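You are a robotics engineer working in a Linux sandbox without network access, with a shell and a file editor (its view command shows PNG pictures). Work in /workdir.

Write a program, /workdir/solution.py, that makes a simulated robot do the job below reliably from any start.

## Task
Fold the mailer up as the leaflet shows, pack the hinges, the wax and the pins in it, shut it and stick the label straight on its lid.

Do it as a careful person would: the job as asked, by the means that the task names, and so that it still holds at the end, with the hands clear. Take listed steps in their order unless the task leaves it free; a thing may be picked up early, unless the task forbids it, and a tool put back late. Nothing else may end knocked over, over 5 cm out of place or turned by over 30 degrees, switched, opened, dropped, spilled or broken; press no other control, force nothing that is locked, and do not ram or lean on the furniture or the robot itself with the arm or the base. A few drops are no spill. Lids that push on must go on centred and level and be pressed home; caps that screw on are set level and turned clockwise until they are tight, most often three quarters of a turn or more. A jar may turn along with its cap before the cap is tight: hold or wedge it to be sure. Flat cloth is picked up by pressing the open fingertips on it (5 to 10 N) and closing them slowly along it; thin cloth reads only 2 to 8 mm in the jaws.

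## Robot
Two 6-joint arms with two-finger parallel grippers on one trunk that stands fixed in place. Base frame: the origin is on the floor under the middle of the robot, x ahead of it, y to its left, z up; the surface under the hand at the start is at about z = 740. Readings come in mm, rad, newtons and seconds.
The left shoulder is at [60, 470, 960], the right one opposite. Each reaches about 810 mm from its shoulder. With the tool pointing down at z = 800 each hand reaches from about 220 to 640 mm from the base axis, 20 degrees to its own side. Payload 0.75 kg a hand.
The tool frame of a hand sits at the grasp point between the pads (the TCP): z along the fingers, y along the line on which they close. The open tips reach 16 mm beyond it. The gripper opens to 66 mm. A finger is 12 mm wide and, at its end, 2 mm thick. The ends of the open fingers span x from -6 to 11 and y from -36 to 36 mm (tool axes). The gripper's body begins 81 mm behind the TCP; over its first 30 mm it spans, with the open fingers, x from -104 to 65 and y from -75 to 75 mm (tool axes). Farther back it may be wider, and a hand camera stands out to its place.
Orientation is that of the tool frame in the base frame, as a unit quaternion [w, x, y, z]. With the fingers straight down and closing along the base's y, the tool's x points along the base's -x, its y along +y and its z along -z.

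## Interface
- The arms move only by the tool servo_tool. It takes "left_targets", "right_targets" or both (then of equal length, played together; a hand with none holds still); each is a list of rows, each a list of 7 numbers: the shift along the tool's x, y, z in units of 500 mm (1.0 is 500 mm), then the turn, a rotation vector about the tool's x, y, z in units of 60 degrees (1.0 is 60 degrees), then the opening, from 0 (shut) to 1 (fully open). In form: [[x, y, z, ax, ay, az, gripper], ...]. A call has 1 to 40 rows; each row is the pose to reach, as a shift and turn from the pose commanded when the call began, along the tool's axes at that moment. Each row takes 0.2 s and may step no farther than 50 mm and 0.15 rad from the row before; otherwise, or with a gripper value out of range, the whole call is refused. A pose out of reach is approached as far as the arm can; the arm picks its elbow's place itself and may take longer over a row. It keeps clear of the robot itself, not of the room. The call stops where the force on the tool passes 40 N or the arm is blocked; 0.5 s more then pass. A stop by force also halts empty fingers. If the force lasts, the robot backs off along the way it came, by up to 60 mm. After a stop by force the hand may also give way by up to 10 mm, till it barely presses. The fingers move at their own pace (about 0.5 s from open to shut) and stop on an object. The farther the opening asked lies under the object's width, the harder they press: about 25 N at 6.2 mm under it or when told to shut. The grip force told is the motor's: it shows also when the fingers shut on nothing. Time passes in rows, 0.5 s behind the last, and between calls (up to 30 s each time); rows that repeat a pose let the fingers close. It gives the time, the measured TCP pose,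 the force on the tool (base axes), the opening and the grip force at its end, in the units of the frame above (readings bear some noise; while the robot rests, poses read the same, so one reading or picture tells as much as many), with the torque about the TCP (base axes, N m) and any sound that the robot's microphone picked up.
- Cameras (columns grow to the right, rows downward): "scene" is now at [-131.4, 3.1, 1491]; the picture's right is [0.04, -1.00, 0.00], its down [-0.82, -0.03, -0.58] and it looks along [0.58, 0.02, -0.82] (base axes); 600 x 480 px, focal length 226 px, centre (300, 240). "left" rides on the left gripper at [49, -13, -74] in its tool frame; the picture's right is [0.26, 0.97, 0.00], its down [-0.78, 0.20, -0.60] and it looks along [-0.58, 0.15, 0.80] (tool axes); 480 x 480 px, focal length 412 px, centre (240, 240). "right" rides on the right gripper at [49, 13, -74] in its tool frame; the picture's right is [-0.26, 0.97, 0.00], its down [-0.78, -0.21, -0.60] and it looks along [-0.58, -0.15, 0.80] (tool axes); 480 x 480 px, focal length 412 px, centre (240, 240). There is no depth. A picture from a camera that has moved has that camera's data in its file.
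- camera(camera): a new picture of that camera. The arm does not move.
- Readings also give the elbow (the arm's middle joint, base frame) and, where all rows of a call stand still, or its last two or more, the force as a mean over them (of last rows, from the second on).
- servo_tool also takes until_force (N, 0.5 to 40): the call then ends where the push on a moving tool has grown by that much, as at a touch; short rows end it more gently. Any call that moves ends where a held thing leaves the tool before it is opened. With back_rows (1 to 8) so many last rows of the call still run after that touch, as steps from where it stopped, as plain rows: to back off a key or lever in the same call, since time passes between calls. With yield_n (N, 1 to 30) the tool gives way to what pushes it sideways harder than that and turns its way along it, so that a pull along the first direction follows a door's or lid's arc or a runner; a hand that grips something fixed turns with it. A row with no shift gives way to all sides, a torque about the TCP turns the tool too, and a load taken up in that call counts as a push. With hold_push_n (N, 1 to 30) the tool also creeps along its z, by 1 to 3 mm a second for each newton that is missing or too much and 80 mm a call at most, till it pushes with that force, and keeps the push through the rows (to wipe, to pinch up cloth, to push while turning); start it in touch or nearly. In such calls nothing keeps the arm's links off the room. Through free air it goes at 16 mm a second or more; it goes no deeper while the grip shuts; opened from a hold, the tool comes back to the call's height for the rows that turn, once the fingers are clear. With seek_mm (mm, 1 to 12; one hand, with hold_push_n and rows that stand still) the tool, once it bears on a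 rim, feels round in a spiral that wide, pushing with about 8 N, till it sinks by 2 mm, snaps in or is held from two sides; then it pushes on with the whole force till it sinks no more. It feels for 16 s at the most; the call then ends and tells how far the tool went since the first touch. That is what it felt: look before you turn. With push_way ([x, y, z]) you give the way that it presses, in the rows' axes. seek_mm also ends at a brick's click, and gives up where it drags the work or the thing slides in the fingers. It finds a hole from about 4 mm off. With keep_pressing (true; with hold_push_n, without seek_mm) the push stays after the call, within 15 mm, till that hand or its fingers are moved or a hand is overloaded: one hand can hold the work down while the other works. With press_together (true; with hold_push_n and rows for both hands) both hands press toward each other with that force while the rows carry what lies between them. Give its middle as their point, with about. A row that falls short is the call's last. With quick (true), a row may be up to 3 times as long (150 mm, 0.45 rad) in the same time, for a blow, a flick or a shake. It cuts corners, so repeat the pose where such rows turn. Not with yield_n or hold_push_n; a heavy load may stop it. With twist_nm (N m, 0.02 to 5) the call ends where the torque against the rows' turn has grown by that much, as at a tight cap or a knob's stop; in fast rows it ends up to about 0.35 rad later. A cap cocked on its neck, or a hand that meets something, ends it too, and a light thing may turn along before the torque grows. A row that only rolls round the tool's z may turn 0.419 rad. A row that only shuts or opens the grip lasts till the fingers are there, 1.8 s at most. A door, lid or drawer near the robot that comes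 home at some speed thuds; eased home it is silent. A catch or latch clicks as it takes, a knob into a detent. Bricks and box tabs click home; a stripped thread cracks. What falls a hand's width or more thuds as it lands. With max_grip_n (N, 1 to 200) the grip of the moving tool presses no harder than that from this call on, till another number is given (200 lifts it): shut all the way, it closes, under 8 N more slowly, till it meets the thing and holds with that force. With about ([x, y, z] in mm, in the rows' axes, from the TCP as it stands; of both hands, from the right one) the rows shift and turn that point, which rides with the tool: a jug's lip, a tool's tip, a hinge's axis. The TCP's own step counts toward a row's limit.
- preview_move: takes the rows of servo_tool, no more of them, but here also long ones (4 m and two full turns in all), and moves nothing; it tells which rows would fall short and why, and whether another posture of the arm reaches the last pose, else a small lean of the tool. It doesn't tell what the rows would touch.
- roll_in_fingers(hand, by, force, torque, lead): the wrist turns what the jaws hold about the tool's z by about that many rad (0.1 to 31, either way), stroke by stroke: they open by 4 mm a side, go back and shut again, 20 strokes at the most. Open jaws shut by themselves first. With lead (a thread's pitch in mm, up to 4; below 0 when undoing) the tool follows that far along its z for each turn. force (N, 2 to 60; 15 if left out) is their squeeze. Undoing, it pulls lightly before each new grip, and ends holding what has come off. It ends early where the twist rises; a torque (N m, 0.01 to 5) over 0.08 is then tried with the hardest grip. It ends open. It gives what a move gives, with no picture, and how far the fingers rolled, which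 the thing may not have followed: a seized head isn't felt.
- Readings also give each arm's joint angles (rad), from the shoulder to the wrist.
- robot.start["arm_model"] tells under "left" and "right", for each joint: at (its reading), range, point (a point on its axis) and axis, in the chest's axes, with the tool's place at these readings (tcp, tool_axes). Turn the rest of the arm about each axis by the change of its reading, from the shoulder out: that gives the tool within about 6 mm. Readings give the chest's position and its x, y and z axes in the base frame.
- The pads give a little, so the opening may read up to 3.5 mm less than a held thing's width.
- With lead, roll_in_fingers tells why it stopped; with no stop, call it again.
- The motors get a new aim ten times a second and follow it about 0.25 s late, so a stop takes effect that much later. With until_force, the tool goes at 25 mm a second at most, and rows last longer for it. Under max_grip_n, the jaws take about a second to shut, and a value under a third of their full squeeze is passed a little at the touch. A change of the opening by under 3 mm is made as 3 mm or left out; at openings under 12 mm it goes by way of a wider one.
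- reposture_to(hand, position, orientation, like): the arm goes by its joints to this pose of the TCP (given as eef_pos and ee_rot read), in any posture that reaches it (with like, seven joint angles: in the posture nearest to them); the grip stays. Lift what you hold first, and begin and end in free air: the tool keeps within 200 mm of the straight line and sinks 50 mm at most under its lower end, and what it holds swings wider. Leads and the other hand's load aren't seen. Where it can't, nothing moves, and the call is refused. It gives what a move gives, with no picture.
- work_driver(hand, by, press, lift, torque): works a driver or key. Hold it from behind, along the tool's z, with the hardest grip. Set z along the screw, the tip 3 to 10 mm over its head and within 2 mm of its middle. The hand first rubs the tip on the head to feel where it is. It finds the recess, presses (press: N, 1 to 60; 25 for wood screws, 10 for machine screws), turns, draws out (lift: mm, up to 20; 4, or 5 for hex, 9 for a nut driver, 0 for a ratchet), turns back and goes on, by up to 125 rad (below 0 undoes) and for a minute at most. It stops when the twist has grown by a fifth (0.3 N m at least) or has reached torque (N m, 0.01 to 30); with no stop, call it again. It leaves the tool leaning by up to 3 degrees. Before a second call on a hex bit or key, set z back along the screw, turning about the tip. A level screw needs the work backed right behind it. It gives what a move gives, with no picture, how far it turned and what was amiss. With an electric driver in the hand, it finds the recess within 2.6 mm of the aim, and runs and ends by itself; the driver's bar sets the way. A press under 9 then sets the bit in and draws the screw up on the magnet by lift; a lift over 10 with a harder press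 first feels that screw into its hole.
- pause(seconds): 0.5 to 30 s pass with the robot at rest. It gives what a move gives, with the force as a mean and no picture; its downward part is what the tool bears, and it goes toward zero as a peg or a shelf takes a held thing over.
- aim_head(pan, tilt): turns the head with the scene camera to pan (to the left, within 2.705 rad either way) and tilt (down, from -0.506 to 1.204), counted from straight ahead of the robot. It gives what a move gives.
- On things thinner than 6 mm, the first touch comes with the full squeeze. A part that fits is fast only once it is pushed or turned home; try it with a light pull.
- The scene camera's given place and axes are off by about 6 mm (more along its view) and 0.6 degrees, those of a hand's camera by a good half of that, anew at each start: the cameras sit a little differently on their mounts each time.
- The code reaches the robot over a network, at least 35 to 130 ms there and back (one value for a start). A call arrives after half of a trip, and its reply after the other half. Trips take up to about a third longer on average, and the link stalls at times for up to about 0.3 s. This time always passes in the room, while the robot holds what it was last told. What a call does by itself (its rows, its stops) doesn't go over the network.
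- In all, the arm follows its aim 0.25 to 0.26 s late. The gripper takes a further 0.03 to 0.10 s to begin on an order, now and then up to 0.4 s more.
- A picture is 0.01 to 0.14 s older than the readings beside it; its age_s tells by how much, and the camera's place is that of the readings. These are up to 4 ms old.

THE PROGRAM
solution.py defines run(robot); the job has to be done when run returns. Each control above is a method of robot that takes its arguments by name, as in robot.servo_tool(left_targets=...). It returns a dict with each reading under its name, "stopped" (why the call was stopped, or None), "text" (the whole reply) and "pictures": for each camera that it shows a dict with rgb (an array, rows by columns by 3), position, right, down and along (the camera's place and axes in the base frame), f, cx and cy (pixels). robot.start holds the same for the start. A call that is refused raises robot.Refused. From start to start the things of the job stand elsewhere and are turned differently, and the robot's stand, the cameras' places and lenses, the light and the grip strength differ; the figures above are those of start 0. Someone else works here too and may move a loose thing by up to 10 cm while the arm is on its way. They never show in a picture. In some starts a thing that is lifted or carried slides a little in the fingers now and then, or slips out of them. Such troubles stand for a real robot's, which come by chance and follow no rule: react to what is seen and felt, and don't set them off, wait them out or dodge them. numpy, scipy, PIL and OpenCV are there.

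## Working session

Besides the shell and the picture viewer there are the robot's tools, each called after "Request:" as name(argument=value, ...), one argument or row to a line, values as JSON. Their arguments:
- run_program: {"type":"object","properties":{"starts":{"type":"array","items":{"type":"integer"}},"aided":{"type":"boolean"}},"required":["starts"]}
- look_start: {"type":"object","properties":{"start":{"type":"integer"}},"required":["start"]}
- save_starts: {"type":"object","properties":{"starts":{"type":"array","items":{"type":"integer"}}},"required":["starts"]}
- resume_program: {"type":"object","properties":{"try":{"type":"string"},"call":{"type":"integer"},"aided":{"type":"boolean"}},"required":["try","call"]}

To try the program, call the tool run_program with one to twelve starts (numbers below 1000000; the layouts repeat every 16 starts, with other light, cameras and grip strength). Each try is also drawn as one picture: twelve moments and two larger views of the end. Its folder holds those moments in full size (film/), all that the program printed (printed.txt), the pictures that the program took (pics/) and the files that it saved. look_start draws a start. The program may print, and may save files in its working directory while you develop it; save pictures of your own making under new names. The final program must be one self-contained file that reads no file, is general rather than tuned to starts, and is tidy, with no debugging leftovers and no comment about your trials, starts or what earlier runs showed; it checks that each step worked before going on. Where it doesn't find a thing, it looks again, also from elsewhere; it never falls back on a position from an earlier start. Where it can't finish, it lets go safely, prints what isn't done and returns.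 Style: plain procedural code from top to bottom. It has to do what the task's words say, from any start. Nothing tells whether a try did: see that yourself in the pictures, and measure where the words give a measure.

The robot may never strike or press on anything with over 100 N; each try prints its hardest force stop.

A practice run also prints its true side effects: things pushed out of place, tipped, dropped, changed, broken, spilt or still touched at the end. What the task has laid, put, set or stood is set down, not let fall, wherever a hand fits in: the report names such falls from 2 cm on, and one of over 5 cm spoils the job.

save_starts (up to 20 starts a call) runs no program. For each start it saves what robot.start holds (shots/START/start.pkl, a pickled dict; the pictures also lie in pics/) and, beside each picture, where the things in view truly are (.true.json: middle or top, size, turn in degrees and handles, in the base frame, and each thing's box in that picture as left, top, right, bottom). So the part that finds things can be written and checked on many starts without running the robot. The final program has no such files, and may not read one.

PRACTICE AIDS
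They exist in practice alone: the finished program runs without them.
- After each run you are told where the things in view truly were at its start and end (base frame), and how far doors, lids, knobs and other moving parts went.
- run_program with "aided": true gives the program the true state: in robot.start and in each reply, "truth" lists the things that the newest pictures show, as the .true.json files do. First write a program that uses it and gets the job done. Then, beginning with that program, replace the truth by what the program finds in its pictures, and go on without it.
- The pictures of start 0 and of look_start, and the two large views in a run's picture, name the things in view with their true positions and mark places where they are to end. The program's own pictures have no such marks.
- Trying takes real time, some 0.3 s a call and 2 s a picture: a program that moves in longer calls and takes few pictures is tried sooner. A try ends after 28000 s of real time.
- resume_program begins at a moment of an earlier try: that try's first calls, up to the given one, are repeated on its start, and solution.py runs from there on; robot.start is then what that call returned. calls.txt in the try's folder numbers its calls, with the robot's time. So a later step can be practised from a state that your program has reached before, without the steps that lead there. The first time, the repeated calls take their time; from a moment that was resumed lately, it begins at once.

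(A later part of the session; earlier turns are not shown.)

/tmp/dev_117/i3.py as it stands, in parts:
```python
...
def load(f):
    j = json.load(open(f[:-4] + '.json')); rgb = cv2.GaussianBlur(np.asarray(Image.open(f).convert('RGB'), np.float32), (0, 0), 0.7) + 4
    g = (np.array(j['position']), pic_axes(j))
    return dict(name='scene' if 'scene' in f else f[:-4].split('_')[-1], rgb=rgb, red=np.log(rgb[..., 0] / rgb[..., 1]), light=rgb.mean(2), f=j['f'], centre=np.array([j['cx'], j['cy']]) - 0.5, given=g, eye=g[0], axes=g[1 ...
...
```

```bash
cd /workdir; cat dev/p6_jobs.py
```

```text
AZIMUTH = {'front': -90, 'tuck': 90, '-': 180, '+': 0}
ROLLS = (90, -90)


def pad(R, toward, width=66.0):
    """The tip of the finger that lies toward a direction."""
    return np.array([2.0, np.sign(R[:, 1] @ toward) * width / 2, 16.0])


def polar(radius, degrees, across=0.0):
    z = (radius + 1j * across) * np.exp(1j * np.radians(degrees))
    return np.array([z.real, z.imag])


def by_crease(panel, along):
    """A function that gives the point so far out and up from a crease that lies flat, in the mailer's frame."""
    _, point, way, _ = PANELS[panel]
    start = np.array([point[0] + along * abs(way[1]), point[1] + along * abs(way[0]), 0.0])
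    return lambda out, up: start + out * np.array([*way, 0.0]) + up * UP


def pinch_ways(panel):
    """One fingertip on the card inside the crease, the other beyond the flap's edge; then the hand tips over."""
    azimuth, ways = AZIMUTH.get(panel, AZIMUTH.get(panel[-1])), []
    for along in {'front': (-70, -30, 30, 70), 'tuck': (-45, 0, 45)}.get(panel, (-5,)):
        foot = by_crease(panel, along)(PANELS[panel][3] - 61.5 - (panel == 'front'), 1.5)
        for roll in ROLLS:
            poses = [lean(azimuth, elevation, roll) for elevation in (87, 107, 125)]
            if poses[0][1, 0] > -0.5:
                ways.append([at(foot, R, pad(poses[0], -rot_z(np.radians(azimuth))[:, 0]), push=-20 * UP) for R in poses])
    return ways


def scoop(point, edge, depth):
    """The fingertip comes down beside a lifted edge and slips under it."""
    return [(point(out, up), point(-force, 0) - point(0, 0)) for out, up, force in ((edge + 14, 10, 0), (edge + 4, 3, 0), (edge - depth, 3, 0.7))]


def by_lower_finger(place, push, R, width):
    return at(place, R, pad(R, -UP, width), width / 66, push)


def behind(point, lengths, angles, force):
    """The place at the back of the last of a chain of panels, and a push square to that panel."""
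    place = sum(polar(length, angle) for length, angle in zip(lengths, angles)) + polar(0, angles[-1], -3.5)
    return point(*place), point(*polar(0, angles[-1], force)) - point(0, 0)


def front_ways(s):
    """The push also goes sideways, toward the holding hand, so that the mailer does not turn about it."""
    point, (edge, height) = by_crease('front', 32 * s), polar(55, S['box']['front'])
    path = scoop(point, edge, np.clip(0.8 * height - 2, 7, 14))
    for r, angle, force in ((43, 32, 2), (43, 50, 3), (43, 70, 4), (43, 95, 4), (43, 120, 5), (44, 135, 5), (45, 146, 6), (45, 153, 6)):
        place, push = behind(point, [r], [angle], force)
        path.append((place, push - [0.45 * s * push[1], 0, 0]))
    return [[by_lower_finger(place, push, lean(swing * s - 90, 47, -90 * s), 0) for place, push in path] for swing in (25, 40, 12)]


def back_ways():
    """One stroke raises wall and lid by the tuck flap; a second one goes in under the lid and folds the wall itself."""
    point, (edge, height) = by_crease('back', 0), sum(map(polar, (55, 104.5, 48.5), np.cumsum([S['box'][k] for k in ('back', 'lid', 'tuck')])))
    first = scoop(point, edge, np.clip(0.8 * height - 2, 7, 22))
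    first += [behind(point, (55, 104.5, reach), angles, 1) for reach, *angles in ((35, 5, 9, 34), (32, 13, 22, 51), (29, 29, 43, 76), (28, 49, 65, 98), (28, 69, 88, 122), (28, 88, 108, 142))]
    off_flap, under_lid = ([(point(*place), np.zeros(3)) for place in places] for places in (((40, 188), (160, 175), (220, 110)), ((212, 50), (125, 26), (60, 26))))
    second = under_lid + [behind(point, [r], [a], force) for r, a, force in ((40, 60, 2), (44, 90, 5), (46, 110, 5), (46, 128, 6), (47, 143, 8), (47, 153, 10))]
    return [[by_lower_finger(*stage, lean(azimuth, elevation, roll), width) for path, elevation, width in ((first + off_flap, 45, 44), (second, 38, 0)) for stage in path]
            for roll in ROLLS for azimuth in (90, 70, 110)]


def hold_ways(spots, width=0.0, height=1.5):
    """Fingertips on the card at (u, v), with the hand at an azimuth and elevation, in one of some rolls."""
    ways = []
    for u, v, azimuth, elevation, rolls in spots:
        for roll in rolls:
            R = lean(azimuth, elevation, roll)
            lowest = np.array([8.0 if R[2, 0] < -0.05 else -4.0 if R[2, 0] > 0.05 else 2.0, -2 * np.sign(np.round(R[2, 1], 1)), 16.0])
            ways.append([at([u, v, height], R, lowest, width / 66)])
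    return ways


def middle_job():
    """The blank lies where the right hand gets well over it."""
    return [hold_ways([(0, 50, azimuth, 66, (0,)) for azimuth in range(0, 360, 30)], 0, 40), 'right']


def back_job():
    low, high = (hold_ways([(0, -38, azimuth, elevation, ROLLS) for azimuth in (-90, -75, -105)]) for elevation in (52, 72))
    return [back_ways(), [a + b for a, b in zip(low, high)]]


def front_job():
    return tuple([front_ways(s), hold_ways([(-25 * s, 22, 90 + swing * s, elevation, [-90 * s]) for swing, elevation in ((90, 65), (90, 70), (82, 68))])] for s in (1, -1))


def ear_ways(ear):
    """The shut fingertips come in from the side behind an ear, and sweep it round over the floor."""
    sign, fore, now = 1 if ear[-1] == '+' else -1, 1 if ear.startswith('back') else -1, S['box'][ear]
    path = [(85, now - 12, 0), (39, now - 28, 0)] + [(37 - angle / 50, angle, 1.7) for angle in np.linspace(now + 5, 152, 7)]
    ways = []
    for roll in (90 * sign, 180, -90 * sign)[:3 if fore > 0 else 2]:
        ways.append([])
        for radius, angle, force in path:
            (out, inward), push = polar(radius, angle, -5), polar(0, angle, force)
            swing = np.interp(angle, (0, 152), (-10, 18))
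            ways[-1].append(at([sign * (95 + out), fore * (54 - inward), 20], lean(90 - sign * (90 + fore * swing), 43, roll), grip=0, push=[sign * push[0], -fore * push[1], 0]))
    return ways


def side_holds(end):
    sign = 1 if end == '+' else -1
    return hold_ways([(-sign * 40, v, 90 + sign * (90 + swing), 77, (0, -90 * sign)) for v, swing in ((-10, 0), (-5, 25))])


def ear_job(ear):
    return [ear_ways(ear), side_holds(ear[-1])]


def square_ways():
    """The open fingertips on the top edges of the two ears of one end."""
    return [[at([95 * sign, 0, 50], lean(azimuth, elevation, roll), grip=1)] for sign in (-1, 1) for azimuth, elevation in ((0, 90), (0, 76), (180, 76)) for roll in (0, 180)]


def unrolled():
    return [end for end in '-+' if S['box']['outer' + end] < 78 or S['box']['top' + end] + S['box']['inner' + end] < 155]


def roll_ways(end):
    """The shut fingertips nudge both ears in, lift the side, set its outer wall upright and roll the rest over, till the finger's sloping face lies across the ridge."""
    point, (outer, top, inner) = by_crease('outer' + end, 24), (S['box'][panel + end] for panel in ('outer', 'top', 'inner'))

    def on_inner(*stages):
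        """Angles of outer wall, top and inner wall; the fingertip's reach up the inner wall and its push; the hand's elevation."""
        return [(*behind(point, (55, 7, reach), np.cumsum(angles), force), elevation, 0) for *angles, reach, force, elevation in stages]

    ahead = [(point(out, 26) - [0, back, 0], point(-force, 0) - point(0, 0), 48, 0) for back in (44, 4) for out, force in ((26, 0), (-5, 0.7), (26, 0))]
    ahead += [(*place, 48, 0) for place in [(point(124, 60), np.zeros(3))] + scoop(point, 62 + polar(52, top + inner)[0], 8)]
    ridge = (point(-20, 58), point(-4, -13) - point(0, 0), 30, 0)
    path = on_inner((5, top + 5, inner + 10, 42, 1, 48), (14, top + 12, inner + 19, 38, 1, 48), (32, top + 12, inner + 20, 29, 1, 46))
    path += [(*behind(point, [r], [angle], force), elevation, 0) for r, angle, force, elevation in ((66, 20, 0, 44), (54, 28, 1, 42), (49, 45, 1.5, 39), (46, 68, 2, 35), (46, 88, 2, 33))]
    path += on_inner((90, 6, 22, 9, 2.5, 33), (90, 22, 30, 13, 3, 33), (90, 36, 40, 15, 4, 32), (90, 44, 50, 15, 5, 30)) + [ridge]
    if outer > 14:
        # A side that has sprung back is set upright by the lower finger, till the upper one can take the ridge.
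        path = [(*behind(point, [42], [angle], 3), 32, 42) for angle in np.linspace(min(max(outer, 18), 80), 90, 6)]
        path += [(point(3, 26), point(-4, -1) - point(0, 0), 30, 42), (point(2, 15), ridge[1], 30, 42)]
        ahead = [(path[0][0] + point(50, 0) - point(0, 0), np.zeros(3), 32, 42)] * 8
    return [[by_lower_finger(place, push, lean(AZIMUTH[end], elevation, roll), width) for place, push, elevation, width in ahead + path + [ridge]] for roll in ROLLS]


def squeeze_ways(end):
    """The helping hand first holds the floor. Then its lower finger pushes the inner wall down, and the upper one hooks over the ridge.
    Once the other side holds the back wall, the hand's motor may be on the lid's side."""
    sign, point, ways = 1 if end == '+' else -1, by_crease('outer' + end, -24), []
    # The lower fingertip's place, the opening, the push outward and upward, and the hand's elevation.
    stages = [((-75, 78), 0, (0, 0), 54), ((-85, 72), 66, (0, 0), 54), ((-48, 70), 66, (0, 0), 54), ((-46, 40), 66, (0, -0.5), 54), ((-37, 27), 66, (1.5, -1.5), 54),
              ((-28, 22), 42, (1, -3), 54), ((-26, 21), 37, (1, -3), 76), ((-8.5, 19), 18, (0, -5), 76), ((-8.5, 21), 24, (0, -4), 54)]
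    for roll, v in [(-90 * sign, -14), (90 * sign, -26)][:1 + (len(unrolled()) == 1)]:
        path = [by_lower_finger(point(*place), point(*push) - point(0, 0), lean(90 + sign * 90, elevation, roll), width) for place, width, push, elevation in stages]
        ways.append(hold_ways([(-sign * 32, v, 90 + sign * 90, 74, [roll])])[0] + path)
    return ways


def roll_job(end):
    return [roll_ways(end), squeeze_ways(end)]


def on_card(panel, u, v, w=0.0, **angles):
    """A point of a panel in the mailer's frame, and the panel's axes, with some panels at other angles than now."""
    M, p = placed(panel, dict(at_origin(S['box']), **angles))
    return p + M @ [u, v, w] - UP * (TABLE + 1.5), M


def wing_ways(end):
    """The jaws take a wing by its upper corner and turn it about its crease. Then they go round wing and lid and squeeze the fold shut."""
    sign, wing, box, ways = 1 if end == '+' else -1, 'wing' + end, S['box'], []
    # The front fingertip out from the crease, up the blank and off the lid; the opening.
    squeeze = [(40, 234, 31, 50), (36, 178, 31, 50), (16, 178, 29, 42), (0, 178, 28, 32), (-11, 178, 26, 29), (-19, 178, 22, 24), (-24, 178, 16, 16)]
    for first_pitch in (0, 25):
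        for finger in (1, -1):
            ways.append([])
            for t in np.linspace(0, 1, 7):
                p, M = on_card(wing, sign * 120, 178, lid=box['lid'] + t * (-38 - box['lid']), **{wing: box[wing] + t * (120 - box[wing])})
                pitch = np.radians(first_pitch + t * (24 - first_pitch))
                z = -M @ [sign * np.sin(pitch), np.cos(pitch), 0]
                ways[-1].append(at(p, frame(z, np.cross(finger * M[:, 2], z)), grip=0))
            for out, v, w, width in squeeze:
                p, M = on_card('lid', sign * (87 + out), v, w, lid=-38)
                R = frame(-M[:, 1], np.cross(finger * M[:, 2], -M[:, 1]))
                ways[-1].append(at(p, R, pad(R, M[:, 2], width), width / 66))
    return ways


def wing_job(end):
    return [wing_ways(end), hold_ways([(0, 10, -90, 60, [0]), (0, 8, -75, 64, [0]), (0, 8, -105, 64, [0])], 66)]


def tuck_job():
    """The jaws take the tuck flap by its edge and turn it about its crease; then they carry the lid forward."""
    box, ways = S['box'], []
    stages = np.vstack([np.linspace((box['lid'], box['tuck']), (-38, 108), 7), np.linspace((-25, 95), (22, 52), 5)])
    for u, pitch in ((0, 0), (-25, -30), (25, 30)):
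        for finger in (1, -1):
            ways.append([])
            for lid, tuck in stages:
                p, M = on_card('tuck', u, 242, lid=lid, tuck=tuck)
                z = -M @ [np.sin(np.radians(pitch)), np.cos(np.radians(pitch)), 0]
                ways[-1].append(at(p, frame(z, np.cross(finger * M[:, 2], z)), grip=0, push=-2 * UP))
    return [ways]


def cradle_ways():
    """One open finger stands behind the back wall; the hand rocks about it, so that the other finger brings the lid down."""
    heel, ways = np.array([0.0, 56.5, 43.0]), []
    for finger in (1, -1):
        for tilt in (0, -20, 20, -35, 35):
            ways.append([])
            for lid in (53, 60, 66, 72, 81, 90):
                line = on_card('lid', 0, 109, -2, lid=lid)[0] + np.arange(40, 70, 0.5)[:, None] * on_card('lid', 0, 0, lid=lid)[1][:, 1] - heel
                across = unit(line[np.abs(np.linalg.norm(line, axis=1) - 66).argmin()])
                z = turn(across, tilt) @ np.cross([1, 0, 0], across)
                R = frame(z, np.cross(finger * across, z))
                ways[-1].append(at(heel, R, np.array([2 - 5 * np.sign(np.round(R[2, 0], 1)), -33.0 * finger, 16]), 1))
    return ways


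def shut_job(lid=5, tuck=62):
    """The shut fingertips bear the lid down by its tuck flap. Once the other hand has the lid, they push the flap under it and behind the front wall."""
    lid = min(lid, 50)
    # Angles of lid and flap, the fingertips' place on the flap and off it, and the hand's elevation.
    stages = [(lid, tuck, 228, -24, 66 - lid / 3)] + [(a, tuck + (a - lid) / 8, 228, -3, 66 - a / 3) for a in np.linspace(lid, 50, 4)]
    stages += [(53, tuck, 244, -9, 44), (53, max(tuck, 85), 244, -2.5, 38)] + [(a, b, v, -2.5, 36) for a, b, v in ((53, 106, 244), (53, 128, 244), (60, 124, 243), (66, 118, 240), (70, 112, 238))]
    return [[[at(on_card('tuck', 0, v, w, lid=a, tuck=b)[0], lean(azimuth, elevation, roll), grip=0) for a, b, v, w, elevation in stages]
             for azimuth in (-90, -65, -115, -45, -135) for roll in (0, 90, -90, 180)], cradle_ways()]


def lid_press_ways():
    path = [(on_card('lid', 0, 198, w, lid=lid)[0], -force * UP) for lid, w, force in ((66, -25, 0), (70, -2, 1), (80, -2, 4), (90, -2, 8))]
    return [[at(p, lean(azimuth, elevation, roll), grip=0, push=push) for p, push in path] for azimuth in (-90, -45, -135) for elevation in (75, 55) for roll in (0, 90, -90)]


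def flap_grips(panel, u, v, pitches, **angles):
    """The jaws round the free edge of a standing panel."""
    grips = []
    for pitch in pitches:
        for finger in (1, -1):
            p, M = on_card(panel, u, v, **angles)
            z = -M @ [np.sin(np.radians(pitch)), np.sign(v) * np.cos(np.radians(pitch)), 0]
            grips.append(at(p, frame(z, np.cross(finger * M[:, 2], z)), grip=0))
    return grips


def pin_points(h, pin, places):
    """For the mailer at each place: the shut fingertips on a point of its card, with the hand leaning toward its shoulder."""
    tips = np.c_[places[:, :2], np.full(len(places), TABLE + 3)] + rot_z(places[:, 2]) @ [*pin, 0]
    x, y, _ = (tips - shoulder(h)).T
    R, tip = rot_z(np.arctan2(y, x)) @ rot_y(-np.interp(np.hypot(x, y), (450, 650), (0.1, 0.5))) @ DOWN, np.array([8.0, 0, 16])
    return tips - R @ tip, R, 0, np.zeros(3), tip


def slide_holds(places):
    """The holds by which the mailer can be moved as it now is: their kind, each hand's way points at the places, and the strain there."""
    box, holds = S['box'], []
    if box['front'] < 30:
        spots = [(122, -28)] + [(118, 78), (108, 172)] * (box['back'] < 20) + [(118, -78)] * (box['front'] < 6 and box['back'] < 20)
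        pins = [(u * sign, v) for sign in (-1, 1) for u, v in spots]
        points = {(h, pin): pin_points(h, pin, places) for h in HANDS for pin in pins}
        strains = {key: strain(key[0], p[:, None], R[:, None]) for key, (p, R, *_) in points.items()}
        for a in [('left', pin) for pin in pins]:
            for b in [('right', pin) for pin in pins if np.hypot(*np.subtract(pin, a[1])) > 195]:
                crossed = (110 - (points[a][0] - points[b][0])[:, 1]) / 100 + 0.9
                holds.append(('pins', {'left': points[a], 'right': points[b]}, np.max([strains[a], strains[b], crossed], 0)))
    standing, empty = box['back'] >= 20 and box['lid'] <= 80, not any(map(in_mailer, S['items'].values()))
    presses = sum(hold_ways([(0, 0, -90, 85, [0] if standing else (0, 90, 180, -90))], 66, 55 if box['lid'] > 80 else 1.5), []) * (not standing or (empty and box['lid'] < -10))
    grips = [grip for u in (-32, 32) for grip in flap_grips('front', u, -90, (0, -25, 25), front=86)] * (box['front'] > 60 and box['lid'] < -10)
    grips += flap_grips('tuck', 0, 240, (0, -30, 30)) * (standing and empty and box['back'] + box['lid'] + box['tuck'] > 35)
    for kind, (p, R, *rest) in [('fingers', press) for press in presses] + [('jaws', grip) for grip in grips]:
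        M = rot_z(places[:, 2])
        points = (np.c_[places[:, :2], np.full(len(places), TABLE + 1.5)] + M @ p, M @ R, *rest)
        holds += [(kind, {h: points}, strain(h, points[0][:, None], points[1][:, None])) for h in S['trained']]
    return holds
```

```bash
cd /workdir; grep -n "PACK\|shift\|grip\|!\|item" runs/119_start49/log.txt | cut -c1-220 | sed -n 1,80p; cat runs/119_start49/printed.txt | tail -20
```

```text
4:  43   item wax [557.5 501.7] 20 (array([-7.5,  0.7]), 0, [740.0, 760.0], 0) 
5:  47   item hinges [377.6 535.2] 26 (array([-7.4,  1.2]), 1, [740.0, 766.0], 0) 
6:  51   item pins [357.2 408.3] 24 (array([-7.8,  0.3]), -1, [740.0, 764.0], 0) 
7:  53   shift pins 0.53 0.48 [338. 628. 768.]
8:  61    grip l 39.6 10.0
9:  71   item pins [335.6 627.5] 24 (array([-7.4,  0.5]), -1, [740.0, 764.0], 0) 
36: 246    grip l 2.2 16.7
40: 266    grip r 2.2 16.7
48: 317    ! stopped in row 13 (left hand): the force on the tool passed its limit at 40 N (the readings are from after the stop); the commanded pose is now the measured one []
61: 379   grip l 2.4 16.3
77: 490   grip l 2.4 32.1
85: 546   grip l 2.6 12.8
98: 629   grip l 2.6 16.4
115: 712   grip l 4.4 32.3
127: 742   grip l 2.2 17.0
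144: 817   grip l 12.3 30.9
146: 819   ! None ['heard: click, click']
156: 849   grip l 2.2 16.9
169: 909    ! None ['heard: click, click']
170: 909   grip r 12.5 31.9
181: 942   grip r 2.2 17.0
185: 961   grip r 2.6 16.6
188: 985   grip r 2.2 19.4
215:1048   grip l 2.6 16.9
218:1071   grip l 2.2 19.4
238:1119  PACK wax t=3365
239:1121   item wax [559.8 502.4] 20 (array([-5.2,  1.4]), 0, [740.0, 760.0], 0) 
240:1121   shift wax 0.04 0.10 [349.   52.  767.5]
241:1131    grip l 35.4 9.5
242:1143   item wax [352.6  55.1] 20 (array([-4.4,  1.1]), 0, [743.0, 763.0], 0) [-0.4  4.7]
243:1143  PACK hinges t=3407
244:1145   item hinges [378.9 535.2] 26 (array([-6.1,  1.2]), 1, [740.0, 766.0], 0) 
245:1145   shift hinges 0.01 0.00 [320.   86.5 772.9]
246:1154    grip l 43.6 9.9
247:1155    ! stopped in row 9 (left hand): the held thing left the tool; the commanded pose is now the measured one []
248:1161   item hinges [406.  480.9] 26 (array([-6. , -0.1]), 0, [740.0, 766.0], 0) 
250:1165   shift hinges 0.00 0.00 [319.6  87.4 772.9]
251:1173    grip l 43.6 9.5
252:1174    ! stopped in row 29 (left hand): the held thing left the tool; the commanded pose is now the measured one ['heard: thud']
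253:1180   item hinges [320.8  93.6] 26 (array([-4.2, -0.4]), 1, [743.0, 769.0], 0) [-49.3   1.9]
254:1180  PACK pins t=3474
255:1183   item pins [336.5 627.2] 24 (array([-6.5,  0.2]), 0, [740.0, 764.0], 0) 
256:1183   shift pins 0.48 0.67 [376.2  16.1 771.5]
257:1191    grip l 39.6 9.8
258:1205   item pins [377.7  17.6] 24 (array([-4.3,  0.6]), 1, [743.0, 767.0], 0) [45.6  2.1]
262:1212   grip l 2.2 19.3
325:1352    grip r 0.0 31.8
Done: the mailer is folded, packed, shut and labelled.
```

```bash
cd /workdir; grep -l "left the tool\|slid" runs/1*/log.txt; grep -h "left the tool" runs/1[01]*/log.txt | cut -c1-200 | head -30; grep -n "ITEMS *=" -A3 dev/p40_see.py; python - <<'P'
import json,glob
d=json.load(open(glob.glob('/workdir/shots/0/pics/*scene.true.json')[0]))
for t in (d if isinstance(d,list) else d.get('things',d)): 
    if 'mailer ' not in t['name']: print(t)
P
```

```text
runs/100_start13/log.txt
runs/100_start2/log.txt
runs/101_start0/log.txt
runs/101_start13/log.txt
runs/101_start2/log.txt
runs/101_start7/log.txt
runs/101_start9/log.txt
runs/107_start0/log.txt
runs/107_start2/log.txt
runs/107_start4/log.txt
runs/107_start7/log.txt
runs/107_start9/log.txt
runs/110_start0/log.txt
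runs/110_start2/log.txt
runs/110_start5/log.txt
runs/110_start7/log.txt
runs/111_start7/log.txt
runs/112_start5/log.txt
runs/113_start16/log.txt
runs/113_start18/log.txt
runs/113_start19/log.txt
runs/113_start25/log.txt
runs/113_start27/log.txt
runs/113_start28/log.txt
runs/113_start31/log.txt
runs/113_start5/log.txt
runs/113_start7/log.txt
runs/113_start8/log.txt
runs/114_start32/log.txt
runs/114_start33/log.txt
runs/114_start34/log.txt
runs/114_start35/log.txt
runs/114_start36/log.txt
runs/114_start37/log.txt
runs/114_start38/log.txt
runs/114_start39/log.txt
runs/114_start41/log.txt
runs/114_start42/log.txt
runs/114_start44/log.txt
runs/114_start47/log.txt
runs/115_start35/log.txt
runs/115_start36/log.txt
runs/115_start38/log.txt
runs/115_start40/log.txt
runs/115_start45/log.txt
runs/115_start47/log.txt
runs/116_start32/log.txt
runs/116_start33/log.txt
runs/116_start34/log.txt
runs/116_start35/log.txt
runs/116_start36/log.txt
runs/116_start37/log.txt
runs/116_start38/log.txt
runs/116_start39/log.txt
runs/116_start40/log.txt
runs/116_start41/log.txt
runs/116_start42/log.txt
runs/116_start43/log.txt
runs/117_start32/log.txt
runs/117_start33/log.txt
runs/117_start34/log.txt
runs/117_start35/log.txt
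runs/117_start36/log.txt
runs/117_start37/log.txt
runs/117_start38/log.txt
runs/117_start39/log.txt
runs/117_start40/log.txt
runs/117_start41/log.txt
runs/117_start42/log.txt
runs/117_start43/log.txt
runs/118_start33/log.txt
runs/119_start44/log.txt
runs/119_start45/log.txt
runs/119_start46/log.txt
runs/119_start47/log.txt
runs/119_start48/log.txt
runs/119_start49/log.txt
runs/119_start52/log.txt
runs/119_start54/log.txt
runs/119_start56/log.txt
runs/119_start57/log.txt
runs/119_start58/log.txt
runs/119_start59/log.txt
  65    ! stopped in row 12 (left hand): the held thing left the tool; the commanded pose is now the measured one []
  66    ! stopped in row 5 (left hand): the held thing left the tool; the commanded pose is now the measured one []
 906   ! stopped in row 6 (right hand): the held thing left the tool; the commanded pose is now the measured one []
 276    ! stopped in row 12 (left hand): the held thing left the tool; the commanded pose is now the measured one []
 540   ! stopped in row 19 (right hand): the held thing left the tool; the commanded pose is now the measured one []
 329    ! stopped in row 2 (left hand): the held thing left the tool; the commanded pose is now the measured one []
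 916   ! stopped in row 3 (left hand): the held thing left the tool; the commanded pose is now the measured one []
 268    ! stopped in row 2 (right hand): the held thing left the tool; the commanded pose is now the measured one []
 303    ! stopped in row 2 (right hand): the held thing left the tool; the commanded pose is now the measured one []
 304    ! stopped in row 1 (right hand): the held thing left the tool; the commanded pose is now the measured one []
 747   ! stopped in row 3 (right hand): the held thing left the tool; the commanded pose is now the measured one []
 392    ! stopped in row 2 (left hand): the held thing left the tool; the commanded pose is now the measured one []
 434    ! stopped in row 2 (left hand): the held thing left the tool; the commanded pose is now the measured one []
 516    ! stopped in row 3 (left hand): the held thing left the tool; the commanded pose is now the measured one []
 339    ! stopped in row 2 (left hand): the held thing left the tool; the commanded pose is now the measured one []
 340    ! stopped in row 2 (left hand): the held thing left the tool; the commanded pose is now the measured one []
 414    ! stopped in row 1 (left hand): the held thing left the tool; the commanded pose is now the measured one []
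 300    ! stopped in row 12 (left hand): the held thing left the tool; the commanded pose is now the measured one []
 351    ! stopped in row 2 (left hand): the held thing left the tool; the commanded pose is now the measured one []
 321    ! stopped in row 2 (right hand): the held thing left the tool; the commanded pose is now the measured one []
 371   ! stopped in row 6 (right hand): the held thing left the tool; the commanded pose is now the measured one []
 407    ! stopped in row 3 (right hand): the held thing left the tool; the commanded pose is now the measured one []
 981    ! stopped in row 8 (left hand): the held thing left the tool; the commanded pose is now the measured one ['heard: thud']
  85    ! stopped in row 5 (left hand): the held thing left the tool; the commanded pose is now the measured one []
 107    ! stopped in row 21 (left hand): the held thing left the tool; the commanded pose is now the measured one ['heard: thud']
  79    ! stopped in row 4 (left hand): the held thing left the tool; the commanded pose is now the measured one []
1207    ! stopped in row 4 (left hand): the held thing left the tool; the commanded pose is now the measured one []
1155    ! stopped in row 9 (left hand): the held thing left the tool; the commanded pose is now the measured one []
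1174    ! stopped in row 29 (left hand): the held thing left the tool; the commanded pose is now the measured one ['heard: thud']
1231    ! stopped in row 4 (left hand): the held thing left the tool; the commanded pose is now the measured one []
221:ITEMS = {'wax': (85, 36, 20), 'hinges': (88, 44, 26), 'pins': (60, 40, 24)}
222-
223-
224-def item_corners(place, size):
{'name': 'mailer', 'centre': [345.0, 48.0, 741.0], 'size': [196.0, 108.0, 3.0], 'yaw': -8.0, 'tilt': 0, 'foot_top_z': [740.0, 743.0], 'box': [272, 230, 309, 276]}
{'name': 'hinges', 'centre': [341.0, 455.0, 753.0], 'size': [88.0, 44.0, 26.0], 'yaw': 104.0, 'tilt': 0, 'foot_top_z': [740.0, 766.0], 'box': [173, 239, 200, 255]}
{'name': 'wax', 'centre': [566.0, 404.0, 750.0], 'size': [85.0, 36.0, 20.0], 'yaw': 119.0, 'tilt': 0, 'foot_top_z': [740.0, 760.0], 'box': [204, 199, 226, 213]}
{'name': 'pins', 'centre': [239.0, 336.0, 752.0], 'size': [60.0, 40.0, 24.0], 'yaw': 27.0, 'tilt': 0, 'foot_top_z': [740.0, 764.0], 'box': [202, 262, 219, 278]}
{'name': 'label', 'centre': [502.0, -200.0, 815.0], 'size': [90.0, 70.0, 0.0], 'yaw': -127.0, 'tilt': 0, 'foot_top_z': [815.0, 816.0], 'box': [341, 201, 369, 221]}
```

```bash
cd /workdir; for f in runs/1*/log.txt; do grep -B3 "left the tool" $f | grep -q "shift" && { echo == $f; grep -B3 -A2 "left the tool" $f | grep -A4 "shift" | cut -c1-170; }; done | head -90; echo; grep -c "shift " runs/1[01]*/log.txt | awk -F: '{s+=$2} END{print s}'
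```

```text
== runs/101_start9/log.txt
  54   shift wax 0.23 0.26 [402. 640. 764.]
  64    grip l 35.3 10.5
  65    ! stopped in row 12 (left hand): the held thing left the tool; the commanded pose is now the measured one []
  70   item wax [541.6 523.6] 20 (array([-5.4,  2.6]), 0, [740.0, 760.0], 0) 
  73   shift pins 0.05 0.25 [402. 640. 768.]
== runs/107_start9/log.txt
  56   shift wax 0.24 0.26 [402. 640. 764.]
  65    grip l 35.3 10.3
  66    ! stopped in row 5 (left hand): the held thing left the tool; the commanded pose is now the measured one []
  72   item wax [580.8 462.4] 20 (array([-5.2,  1.4]), 1, [740.0, 760.0], 0) 
  74   shift wax 0.26 0.26 [402. 640. 764.]
== runs/114_start44/log.txt
 972   shift pins 0.00 0.00 [388.  218.9 770.9]
 980    grip l 39.6 10.2
 981    ! stopped in row 8 (left hand): the held thing left the tool; the commanded pose is now the measured one ['heard: thud']
 987   item pins [489.1 573.4] 24 (array([-3.9, -1.6]), 0, [740.0, 764.0], 0) 
 991   seen l [-4.7 -0.5 -0.3] [0.9, 0.8] (389 173 90) front:89 back:89 lid:-39 tuck:21 i-:89 i+:92 
== runs/116_start36/log.txt
  77   shift wax 0.00 0.00 [530. 624. 764.]
  84    grip l 35.3 10.3
  85    ! stopped in row 5 (left hand): the held thing left the tool; the commanded pose is now the measured one []
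  91   item wax [537.9 418.4] 20 (array([ 1.9, -0.6]), 1, [740.0, 760.0], 0) 
  93   shift wax 0.00 0.00 [530. 624. 764.]
== runs/117_start38/log.txt
  96   shift wax 0.40 0.61 [530.1 640.  762.9]
 106    grip l 35.5 10.0
 107    ! stopped in row 21 (left hand): the held thing left the tool; the commanded pose is now the measured one ['heard: thud']
 113   item wax [587.1 367.9] 20 (array([ -5.9, -11.1]), 0, [740.0, 760.0], 0) 
 115   shift wax 0.47 0.00 [526. 640. 764.]
== runs/119_start45/log.txt
  71   shift pins 0.19 0.51 [286. 668. 768.]
  78    grip l 39.6 10.4
  79    ! stopped in row 4 (left hand): the held thing left the tool; the commanded pose is now the measured one []
  85   item pins [565.2 390.8] 24 (array([-1.8, -3.2]), 0, [740.0, 764.0], 0) 
  87   shift pins 0.17 0.51 [286. 668. 768.]
== runs/119_start48/log.txt
1196   shift pins 0.00 0.72 [381.7  11.9 769.9]
1206    grip l 39.6 10.5
1207    ! stopped in row 4 (left hand): the held thing left the tool; the commanded pose is now the measured one []
1213   item pins [286.6 627.3] 24 (array([-0.4,  3.3]), 0, [740.0, 764.0], 0) 
1217   seen l [1.9 3.3 0.6] 2 (361 51 -61) front:89 back:90 lid:-34 tuck:17 i-:90 w-:93 i+:92 w+:93 
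== runs/119_start49/log.txt
1145   shift hinges 0.01 0.00 [320.   86.5 772.9]
1154    grip l 43.6 9.9
1155    ! stopped in row 9 (left hand): the held thing left the tool; the commanded pose is now the measured one []
1161   item hinges [406.  480.9] 26 (array([-6. , -0.1]), 0, [740.0, 766.0], 0) 
1165   seen l [-3.3  1.   0.7] 2 (352 52 -54) front:90 back:90 lid:-36 tuck:19 i-:89 w-:93 i+:89 w+:89 
1165   shift hinges 0.00 0.00 [319.6  87.4 772.9]
1173    grip l 43.6 9.5
1174    ! stopped in row 29 (left hand): the held thing left the tool; the commanded pose is now the measured one ['heard: thud']
1180   item hinges [320.8  93.6] 26 (array([-4.2, -0.4]), 1, [743.0, 769.0], 0) [-49.3   1.9]
1180  PACK pins t=3474
== runs/119_start54/log.txt
1220   shift hinges 0.00 0.00 [338.3  94.2 772.9]
1230    grip l 43.5 10.5
1231    ! stopped in row 4 (left hand): the held thing left the tool; the commanded pose is now the measured one []
1237    item? hinges 2.7
1237   item hinges [403.1 642.3] 26 (array([-4.9, -1.7]), 0, [740.0, 766.0], 0) 
== runs/119_start57/log.txt
1273   shift hinges 0.00 0.00 [285.9  58.4 772.9]
1282    grip l 43.7 11.3
1283    ! stopped in row 4 (left hand): the held thing left the tool; the commanded pose is now the measured one []
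1289   item hinges [402.  640.2] 26 (array([-6. ,  0.2]), 0, [740.0, 766.0], 0) 
1293   seen l [-4.7  0.5 -0.7] 2 (336 50 -12) front:89 back:90 lid:-34 tuck:17 i-:86 w-:90 i+:94 w+:90 
1293   shift hinges 0.00 0.00 [286.8  57.8 772.9]
1300    grip l 43.7 10.4
1301    ! stopped in row 4 (left hand): the held thing left the tool; the commanded pose is now the measured one []
1307   item hinges [403.1 641.3] 26 (array([-5.9, -0.7]), 0, [740.0, 766.0], 0) 
1311   seen l [-4.8  1.3 -0.5] 2 (336 50 -12) front:89 back:90 lid:-34 tuck:17 i-:86 w-:90 i+:94 w+:90 

254
```

```bash
cd /workdir; ls runs/119_start49 | head -30; sed -n 1150,1180p runs/119_start49/calls.txt | cut -c1-200; grep -h "grip l [34][0-9]" runs/119*/log.txt | awk '{print $4, $5}' | sort | uniq -c
```

```text
calls.txt
film
film.png
log.txt
mark_0.pkl
mark_1039.pkl
mark_1119.pkl
mark_1143.pkl
mark_1180.pkl
mark_1209.pkl
mark_1255.pkl
mark_129.pkl
mark_1321.pkl
mark_1341.pkl
mark_1373.pkl
mark_1398.pkl
mark_1460.pkl
mark_173.pkl
mark_238.pkl
mark_302.pkl
mark_317.pkl
mark_371.pkl
mark_40.pkl
mark_420.pkl
mark_447.pkl
mark_482.pkl
mark_537.pkl
mark_590.pkl
mark_621.pkl
mark_642.pkl
1150 2813.3 s camera
1151 2814.9 s servo_tool
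1152 2815.8 s servo_tool
1153 2816.6 s servo_tool
1154 2818.8 s servo_tool
1155 2821.7 s servo_tool
1156 2822.7 s servo_tool
1157 2824.9 s servo_tool
1158 2826.2 s servo_tool
1159 2827.0 s reposture_to
1160 2830.8 s servo_tool
1161 2830.9 s camera
1162 2839.2 s servo_tool
1163 2839.3 s camera
1164 2843.5 s servo_tool
1165 2843.6 s camera
1166 2852.8 s servo_tool
1167 2853.6 s servo_tool
1168 2854.5 s servo_tool
1169 2855.3 s servo_tool
1170 2855.4 s camera
1171 2857.1 s servo_tool
1172 2857.9 s servo_tool
1173 2859.9 s servo_tool
1174 2866.5 s servo_tool
1175 2867.5 s servo_tool
1176 2869.9 s servo_tool
1177 2870.8 s servo_tool
1178 2871.7 s reposture_to
1179 2875.3 s servo_tool
1180 2875.4 s camera
      1 35.2 10.2
      1 35.2 10.6
      1 35.3 10.4
      1 35.3 10.8
      1 35.3 10.9
      2 35.3 12.0
      1 35.3 9.5
      1 35.3 9.6
      1 35.4 10.0
      1 35.4 10.2
      1 35.4 10.3
      1 35.4 9.3
      1 35.4 9.5
      3 35.4 9.6
      1 35.4 9.7
      2 39.4 11.1
      1 39.4 11.8
      1 39.5 10.0
      1 39.5 10.4
      1 39.5 10.5
      1 39.5 11.2
      1 39.5 12.1
      1 39.5 12.5
      2 39.5 9.7
      1 39.6 10.0
      1 39.6 10.3
      1 39.6 10.4
      1 39.6 10.5
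      1 39.6 10.7
      1 39.6 10.8
      1 39.6 9.5
      1 39.6 9.7
      3 39.6 9.8
      1 39.6 9.9
      1 43.5 10.1
      1 43.5 10.3
      1 43.5 10.5
      1 43.5 12.3
      1 43.5 9.8
      1 43.5 9.9
      1 43.6 10.2
      1 43.6 10.4
      1 43.6 10.9
      1 43.6 11.5
      1 43.6 9.5
      1 43.6 9.9
      1 43.7 10.0
      1 43.7 10.4
      2 43.7 11.1
      1 43.7 11.3
      1 43.7 11.5
      1 43.7 12.1
      1 43.7 9.3
      1 43.7 9.7
      1 43.7 9.9
```

```bash
cd /workdir; for s in 45 59 57; do echo == $s; awk '/STICK_LABEL/{f=1} f' runs/119_start$s/log.txt | grep -v "out of reach" | cut -c1-150 | head -48; done
```

```text
== 45
1385  STICK_LABEL t=3788
1389   label [ 342.  -250.4  -77.7] (array([1. , 1.6]), np.float64(0.4)) 2
1389   peel (-30, -90, 35) (0.8400000000000001, 28, 110)
1396    grip r 0.0 25.8
1408   label off [ 1.9 13.4  0. ] -5.9 ('label', array([ 22.6,   7.1, 101. ]), -3, 37)
1410   label off [-0.4 -0.8  0. ] -2.0 ('label', array([19.1, -4.9, 76. ]), -1, 29)
1412   label off [-0.7 -0.6  0. ] -2.1 ('label', array([19.1, -4.9, 76. ]), -1, 29)
1414   label off [-0.9 -0.7  0. ] -2.1 ('label', array([19.1, -4.9, 76. ]), -1, 29)
1416   label off [-1.  -1.1  0. ] -2.0 ('label', array([19.1, -4.9, 76. ]), -1, 29)
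1418   label off [-1.3 -1.2  0. ] -2.0 ('label', array([19.1, -4.9, 76. ]), -1, 29)
1420   label off [-1.2 -1.3  0. ] -1.8 ('label', array([19.1, -4.9, 76. ]), -1, 29)
1422   label off [-1.1 -1.2  0. ] -1.9 ('label', array([18.4, -4.2, 76. ]), -1, 29)
1424   label off [-1.1 -1.3  0. ] -1.9 ('label', array([17.7, -4.9, 76. ]), -1, 29)
1425   TACK_LABEL t=3915
1425    by right 0.62
1431    tack l [21. 13. 58.] ('label', array([19.1, -6.4, 80. ]), -6, 70)
1433    tack l [-15.  28.  68.] ('label', array([19.1, -6.4, 80. ]), 0, 63)
1435    tack l [-17.  27.  56.] ('label', array([19.1, -6.4, 79. ]), 5, 55)
1437    tack l [54. 30. 66.] ('label', array([17.7, -3.5, 76. ]), -1, 29)
1439    tack l [52. 30. 56.] ('label', array([20.5, -0.7, 81. ]), -7, 55)
1441    tack l [19. 16. 65.] ('label', array([18.4, -1.4, 78. ]), -2, 42)
1443    tack l [19. 14. 58.] ('label', array([19.1, -3.5, 79. ]), -5, 67)
1446    tack r [ 77. -33.  93.] ('label', array([17. , -1.4, 77. ]), -5, 66)
1453   label off [ -1.6 -15.    0. ] -4.1 ('label', array([ 17.7, -13.4,  56. ]), -4, 1)
1453   PRESS_LABEL t=4014
1453    by right 0.47
1460    dab [ 391.    8. -135.] ('label', array([ 17.7, -13.4,  56. ]), -4, 1)
1467    dab [ 391.    8. -135.] ('label', array([ 17.7, -13.4,  56. ]), -4, 3)
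1474    dab [ 391.    8. -135.] ('label', array([ 17.7, -13.4,  56. ]), -4, 3)
1481    dab [ 391.    8. -135.] ('label', array([ 17.7, -13.4,  56. ]), -4, 3)
1488    dab [ 391.    8. -135.] ('label', array([ 18.4, -14.1,  55. ]), -4, 3)
1495    dab [ 391.    8. -135.] ('label', array([ 18.4, -14.1,  55. ]), -4, 3)
1500    dab [ 391.    8. -135.] ('label', array([ 19.1, -13.4,  55. ]), -4, 3)
1506    dab [ 391.    8. -135.] ('label', array([ 19.1, -13.4,  55. ]), -4, 3)
1513    dab [ 391.    8. -135.] ('label', array([ 19.1, -13.4,  55. ]), -4, 3)
1520   label off [ -1.7 -15.1   0. ] -3.9 ('label', array([ 19.1, -13.4,  55. ]), -4, 3)
1520  BACK_OUT t=4229
1522  END t=4235 (391 8 -135) front:89 back:91 lid:92 tuck:88 i-:96 w-:93 i+:99 w+:89 ('label', array([ 19.1, -13.4,  55. ]), -4, 3)
== 59
1363  STICK_LABEL t=3880
1367   label [ 284.9 -235.2  -71.7] (array([-2.1, -0.2]), np.float64(0.3)) 1
1367   peel (-30, -90, 35) (np.float64(1.0347064129809709), 42, 110)
1373    grip r 0.0 32.4
1385   label off [-0.6  9.6  0. ] -2.9 ('label', array([ 21.2,   3.4, 103. ]), 0, 35)
1387   label off [0.2 0.6 0. ] -1.3 ('label', array([21., -3., 75.]), 0, 29)
1389   label off [0.2 0.7 0. ] -1.3 ('label', array([19.6, -2.8, 75. ]), 0, 29)
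1391   label off [0.1 0.8 0. ] -1.4 ('label', array([19.6, -2.8, 75. ]), 0, 29)
1393   label off [-0.3  0.8  0. ] -1.4 ('label', array([19.6, -2.8, 76. ]), 0, 29)
1395   label off [-0.3  0.7  0. ] -1.2 ('label', array([19.6, -2.8, 76. ]), 0, 29)
1397   label off [-0.   0.6  0. ] -1.3 ('label', array([19.6, -2.8, 76. ]), 0, 29)
1399   label off [-0.6  0.9  0. ] -1.6 ('label', array([19.6, -2.8, 76. ]), 0, 29)
1401   label off [-0.8  0.9  0. ] -1.4 ('label', array([19.6, -2.8, 76. ]), 0, 29)
1402   TACK_LABEL t=4001
1402    by right 0.42
1408    tack l [22. 12. 58.] ('label', array([21.2, -6.6, 79. ]), -3, 68)
1410    tack l [-14.  28.  68.] ('label', array([20.4, -7.2, 79. ]), 3, 61)
1412    tack l [-15.  26.  55.] ('label', array([20.4, -7.2, 79. ]), 8, 58)
1414    tack l [56. 29. 68.] ('label', array([18.2, -2.6, 76. ]), 0, 29)
1416    tack l [56. 27. 57.] ('label', array([20.6, -0.8, 80. ]), -6, 61)
1418    tack l [21. 14. 66.] ('label', array([19.8, -1.4, 78. ]), 0, 43)
1420    tack l [21. 12. 58.] ('label', array([20., -5., 79.]), 1, 68)
1423    tack r [ 83. -26.  95.] ('label', array([17.4, -3.2, 77. ]), 1, 67)
1430   label off [ -1.4 -16.5   0. ] 0.8 ('label', array([ 18.4, -16.2,  55. ]), 1, 3)
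1430   PRESS_LABEL t=4102
1430    by left 0.46
1433    dab [ 388.   67. -127.] ('label', array([ 18.4, -16.2,  55. ]), 1, 3)
1437    dab [ 388.   67. -127.] ('label', array([ 18.4, -16.2,  55. ]), 1, 3)
1441    dab [ 388.   67. -127.] ('label', array([ 18.4, -16.2,  55. ]), 1, 3)
1448    dab [ 388.   67. -127.] ('label', array([ 19.2, -15.6,  55. ]), 1, 3)
1454    dab [ 388.   66. -127.] ('label', array([ 18.4, -16.2,  55. ]), 1, 3)
1458    dab [ 389.   66. -127.] ('label', array([ 18.4, -16.2,  55. ]), 1, 3)
1465    dab [ 389.   66. -127.] ('label', array([ 18.4, -16.2,  55. ]), 1, 3)
1469    dab [ 389.   66. -127.] ('label', array([ 19.2, -15.6,  55. ]), 1, 3)
1476    dab [ 389.   65. -127.] ('label', array([ 18.4, -16.2,  55. ]), 1, 3)
1481   label off [ -1.4 -16.    0. ] 0.9 ('label', array([ 18.6, -14.8,  55. ]), 1, 3)
1481  BACK_OUT t=4282
1483  END t=4288 (389 65 -127) front:89 back:91 lid:92 tuck:88 i-:94 w-:89 i+:92 w+:92 ('label', array([ 18.6, -14.8,  55. ]), 1, 3)
== 57
1515  STICK_LABEL t=4281
1520   label [ 395.2 -208.5  -73.4] (array([-4.8,  1.5]), np.float64(0.6)) 9
1522   route 2 [380.   30.  -37.5]
1522   slide fingers 4 l 2/2 [380.   30.  -37.5]
1533     end [16. 15. -2.] [  2.  -0. -13.] [3. 0. 3.]
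1538   seen l [-5.7 -1.   0.2] 2 (403 46 -37) front:89 back:91 lid:91 tuck:88 i-:86 w-:89 i+:94 w+:90 | w-+11 w++6
1538   peel (-120, 90, 35) (0.74, 28, 110)
1545    grip r 0.0 28.1
1552   snap share 0.125
1552   label off [ 22.3 -11.3   0. ] -4.5 ('label', array([ 44.2, -15.2, 149. ]), -2, 31)
1557   label off [2.4 2.7 0. ] -0.5 ('label', array([21.5,  0.3, 66. ]), -1, 11)
1562   label off [1.6 9.7 0. ] -0.4 ('label', array([20.5, -1.7, 68. ]), -1, 15)
1567   label off [-0.7 -8.7  0. ] -0.1 ('label', array([ 18.4, -10.6,  67. ]), 0, 13)
1572   label off [1.5 2.7 0. ] 0.6 ('label', array([19.7, -2.2, 66. ]), 0, 11)
1572   TACK_LABEL t=4436
1572    by right 0.51
1574    tack l [-126. -127.  202.] ('label', array([19.7, -2.2, 66. ]), 0, 12)
1581    tack l [18. 12. 55.] ('label', array([19.7, -2.2, 67. ]), -1, 30)
1583    tack l [-15.  26.  66.] ('label', array([19.1, -1.4, 68. ]), 0, 14)
1585    tack l [-16.  27.  55.] ('label', array([18.3, -2. , 67. ]), 3, 19)
1587    tack l [56. 27. 68.] ('label', array([18. , -1.6, 68. ]), 1, 16)
1589    tack l [54. 26. 55.] ('label', array([18. , -1.6, 71. ]), -2, 35)
1591    tack l [20. 13. 64.] ('label', array([17.9, -2.4, 68. ]), 0, 16)
1593    tack l [18. 12. 54.] ('label', array([18.5, -3.2, 70. ]), 0, 36)
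1596    tack r [ 29. -49.  76.] ('label', array([17.4, -5.2, 65. ]), 0, 13)
1603   label off [-2.3 -6.7  0. ] 0.1 ('label', array([18., -6., 56.]), 0, 3)
1603   PRESS_LABEL t=4542
1603    by left 0.52
1609    dab [402.   47.5 -36.3] ('label', array([18., -6., 56.]), 0, 3)
1613    dab [401.5  47.5 -36.4] ('label', array([18.5, -5.6, 56. ]), 0, 3)
1620    dab [401.5  47.5 -36.4] ('label', array([17.9, -4.8, 56. ]), 0, 3)
1627    dab [401.5  48.  -36.7] ('label', array([17.4, -5.8, 56. ]), 1, 3)
1632    dab [401.5  48.5 -36.4] ('label', array([17.7, -6.2, 56. ]), 0, 3)
1639    dab [401.5  48.5 -36.4] ('label', array([17.7, -6.2, 56. ]), 0, 3)
1644    dab [401.5  48.5 -36.4] ('label', array([17.7, -6.2, 56. ]), 0, 3)
1651    dab [401.5  48.5 -36.4] ('label', array([17.7, -6.2, 56. ]), 0, 3)
1658    dab [401.5  48.5 -36.4] ('label', array([17.7, -6.2, 56. ]), 0, 3)
1663   label off [-2.2 -6.8  0. ] 0.1 ('label', array([17.7, -6.2, 56. ]), 0, 3)
1663  BACK_OUT t=4740
1665  END t=4746 (402 48 -36) front:89 back:91 lid:92 tuck:88 i-:86 w-?89 i+:94 w+:90 ('label', array([17.7, -6.2, 56. ]), 0, 3)
```

```bash
cd /workdir; for s in 45 59; do echo == $s; awk '/STICK_LABEL/{f=1} f' runs/119_start$s/log.txt | grep "!" | cut -c1-260 | head -8; done; grep -c "short by" runs/119*/log.txt;  grep -h "short by" runs/119*/log.txt | sed 's/.*short by [0-9.]* mm//' | cut -c1-140 | sed 's/[0-9]\+/N/g' | sort | uniq -c | sort -rn | head -20
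```

```text
== 45
1409   ! None ["right hand out of reach, approached as far as the arm can: row 10 (row 10: the arm would meet the robot's body; short by 5.0 mm and 0.0 rad)"]
1411   ! None ["right hand out of reach, approached as far as the arm can: row 1 (row 1: the arm would meet the robot's body; short by 9.0 mm and 0.017 rad)"]
1413   ! None ["right hand out of reach, approached as far as the arm can: row 1 (row 1: the arm would meet the robot's body; short by 11.0 mm and 0.017 rad)"]
1415   ! None ["right hand out of reach, approached as far as the arm can: row 1 (row 1: the arm would meet the robot's body; short by 10.0 mm and 0.017 rad)"]
1417   ! None ["right hand out of reach, approached as far as the arm can: row 1 (row 1: the arm would meet the robot's body; short by 9.0 mm and 0.017 rad)"]
1419   ! None ["right hand out of reach, approached as far as the arm can: row 1 (row 1: the arm would meet the robot's body; short by 9.0 mm and 0.017 rad)"]
1421   ! None ["right hand out of reach, approached as far as the arm can: row 1 (row 1: the arm would meet the robot's body; short by 9.0 mm and 0.017 rad)"]
1423   ! None ["right hand out of reach, approached as far as the arm can: row 1 (row 1: the arm would meet the robot's body; short by 10.0 mm and 0.017 rad)"]
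== 59
1386   ! None ["right hand out of reach, approached as far as the arm can: row 10 (row 10: the arm would meet the robot's body; short by 4.0 mm and 0.0 rad)"]
1388   ! None ["right hand out of reach, approached as far as the arm can: row 1 (row 1: the arm would meet the robot's body; short by 6.0 mm and 0.0 rad)"]
1390   ! None ["right hand out of reach, approached as far as the arm can: row 1 (row 1: the arm would meet the robot's body; short by 9.0 mm and 0.0 rad)"]
1392   ! None ["right hand out of reach, approached as far as the arm can: row 1 (row 1: the arm would meet the robot's body; short by 9.0 mm and 0.017 rad)"]
1394   ! None ["right hand out of reach, approached as far as the arm can: row 1 (row 1: the arm would meet the robot's body; short by 10.0 mm and 0.017 rad)"]
1396   ! None ["right hand out of reach, approached as far as the arm can: row 1 (row 1: the arm would meet the robot's body; short by 9.0 mm and 0.017 rad)"]
1398   ! None ["right hand out of reach, approached as far as the arm can: row 1 (row 1: the arm would meet the robot's body; short by 9.0 mm and 0.017 rad)"]
1400   ! None ["right hand out of reach, approached as far as the arm can: row 1 (row 1: the arm would meet the robot's body; short by 9.0 mm and 0.017 rad)"]
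runs/119_start44/log.txt:0
runs/119_start45/log.txt:11
runs/119_start46/log.txt:0
runs/119_start47/log.txt:18
runs/119_start48/log.txt:0
runs/119_start49/log.txt:0
runs/119_start52/log.txt:0
runs/119_start54/log.txt:0
runs/119_start56/log.txt:0
runs/119_start57/log.txt:2
runs/119_start58/log.txt:0
runs/119_start59/log.txt:11
     22  and N.N rad)"]
     20  and N.N rad)']
```

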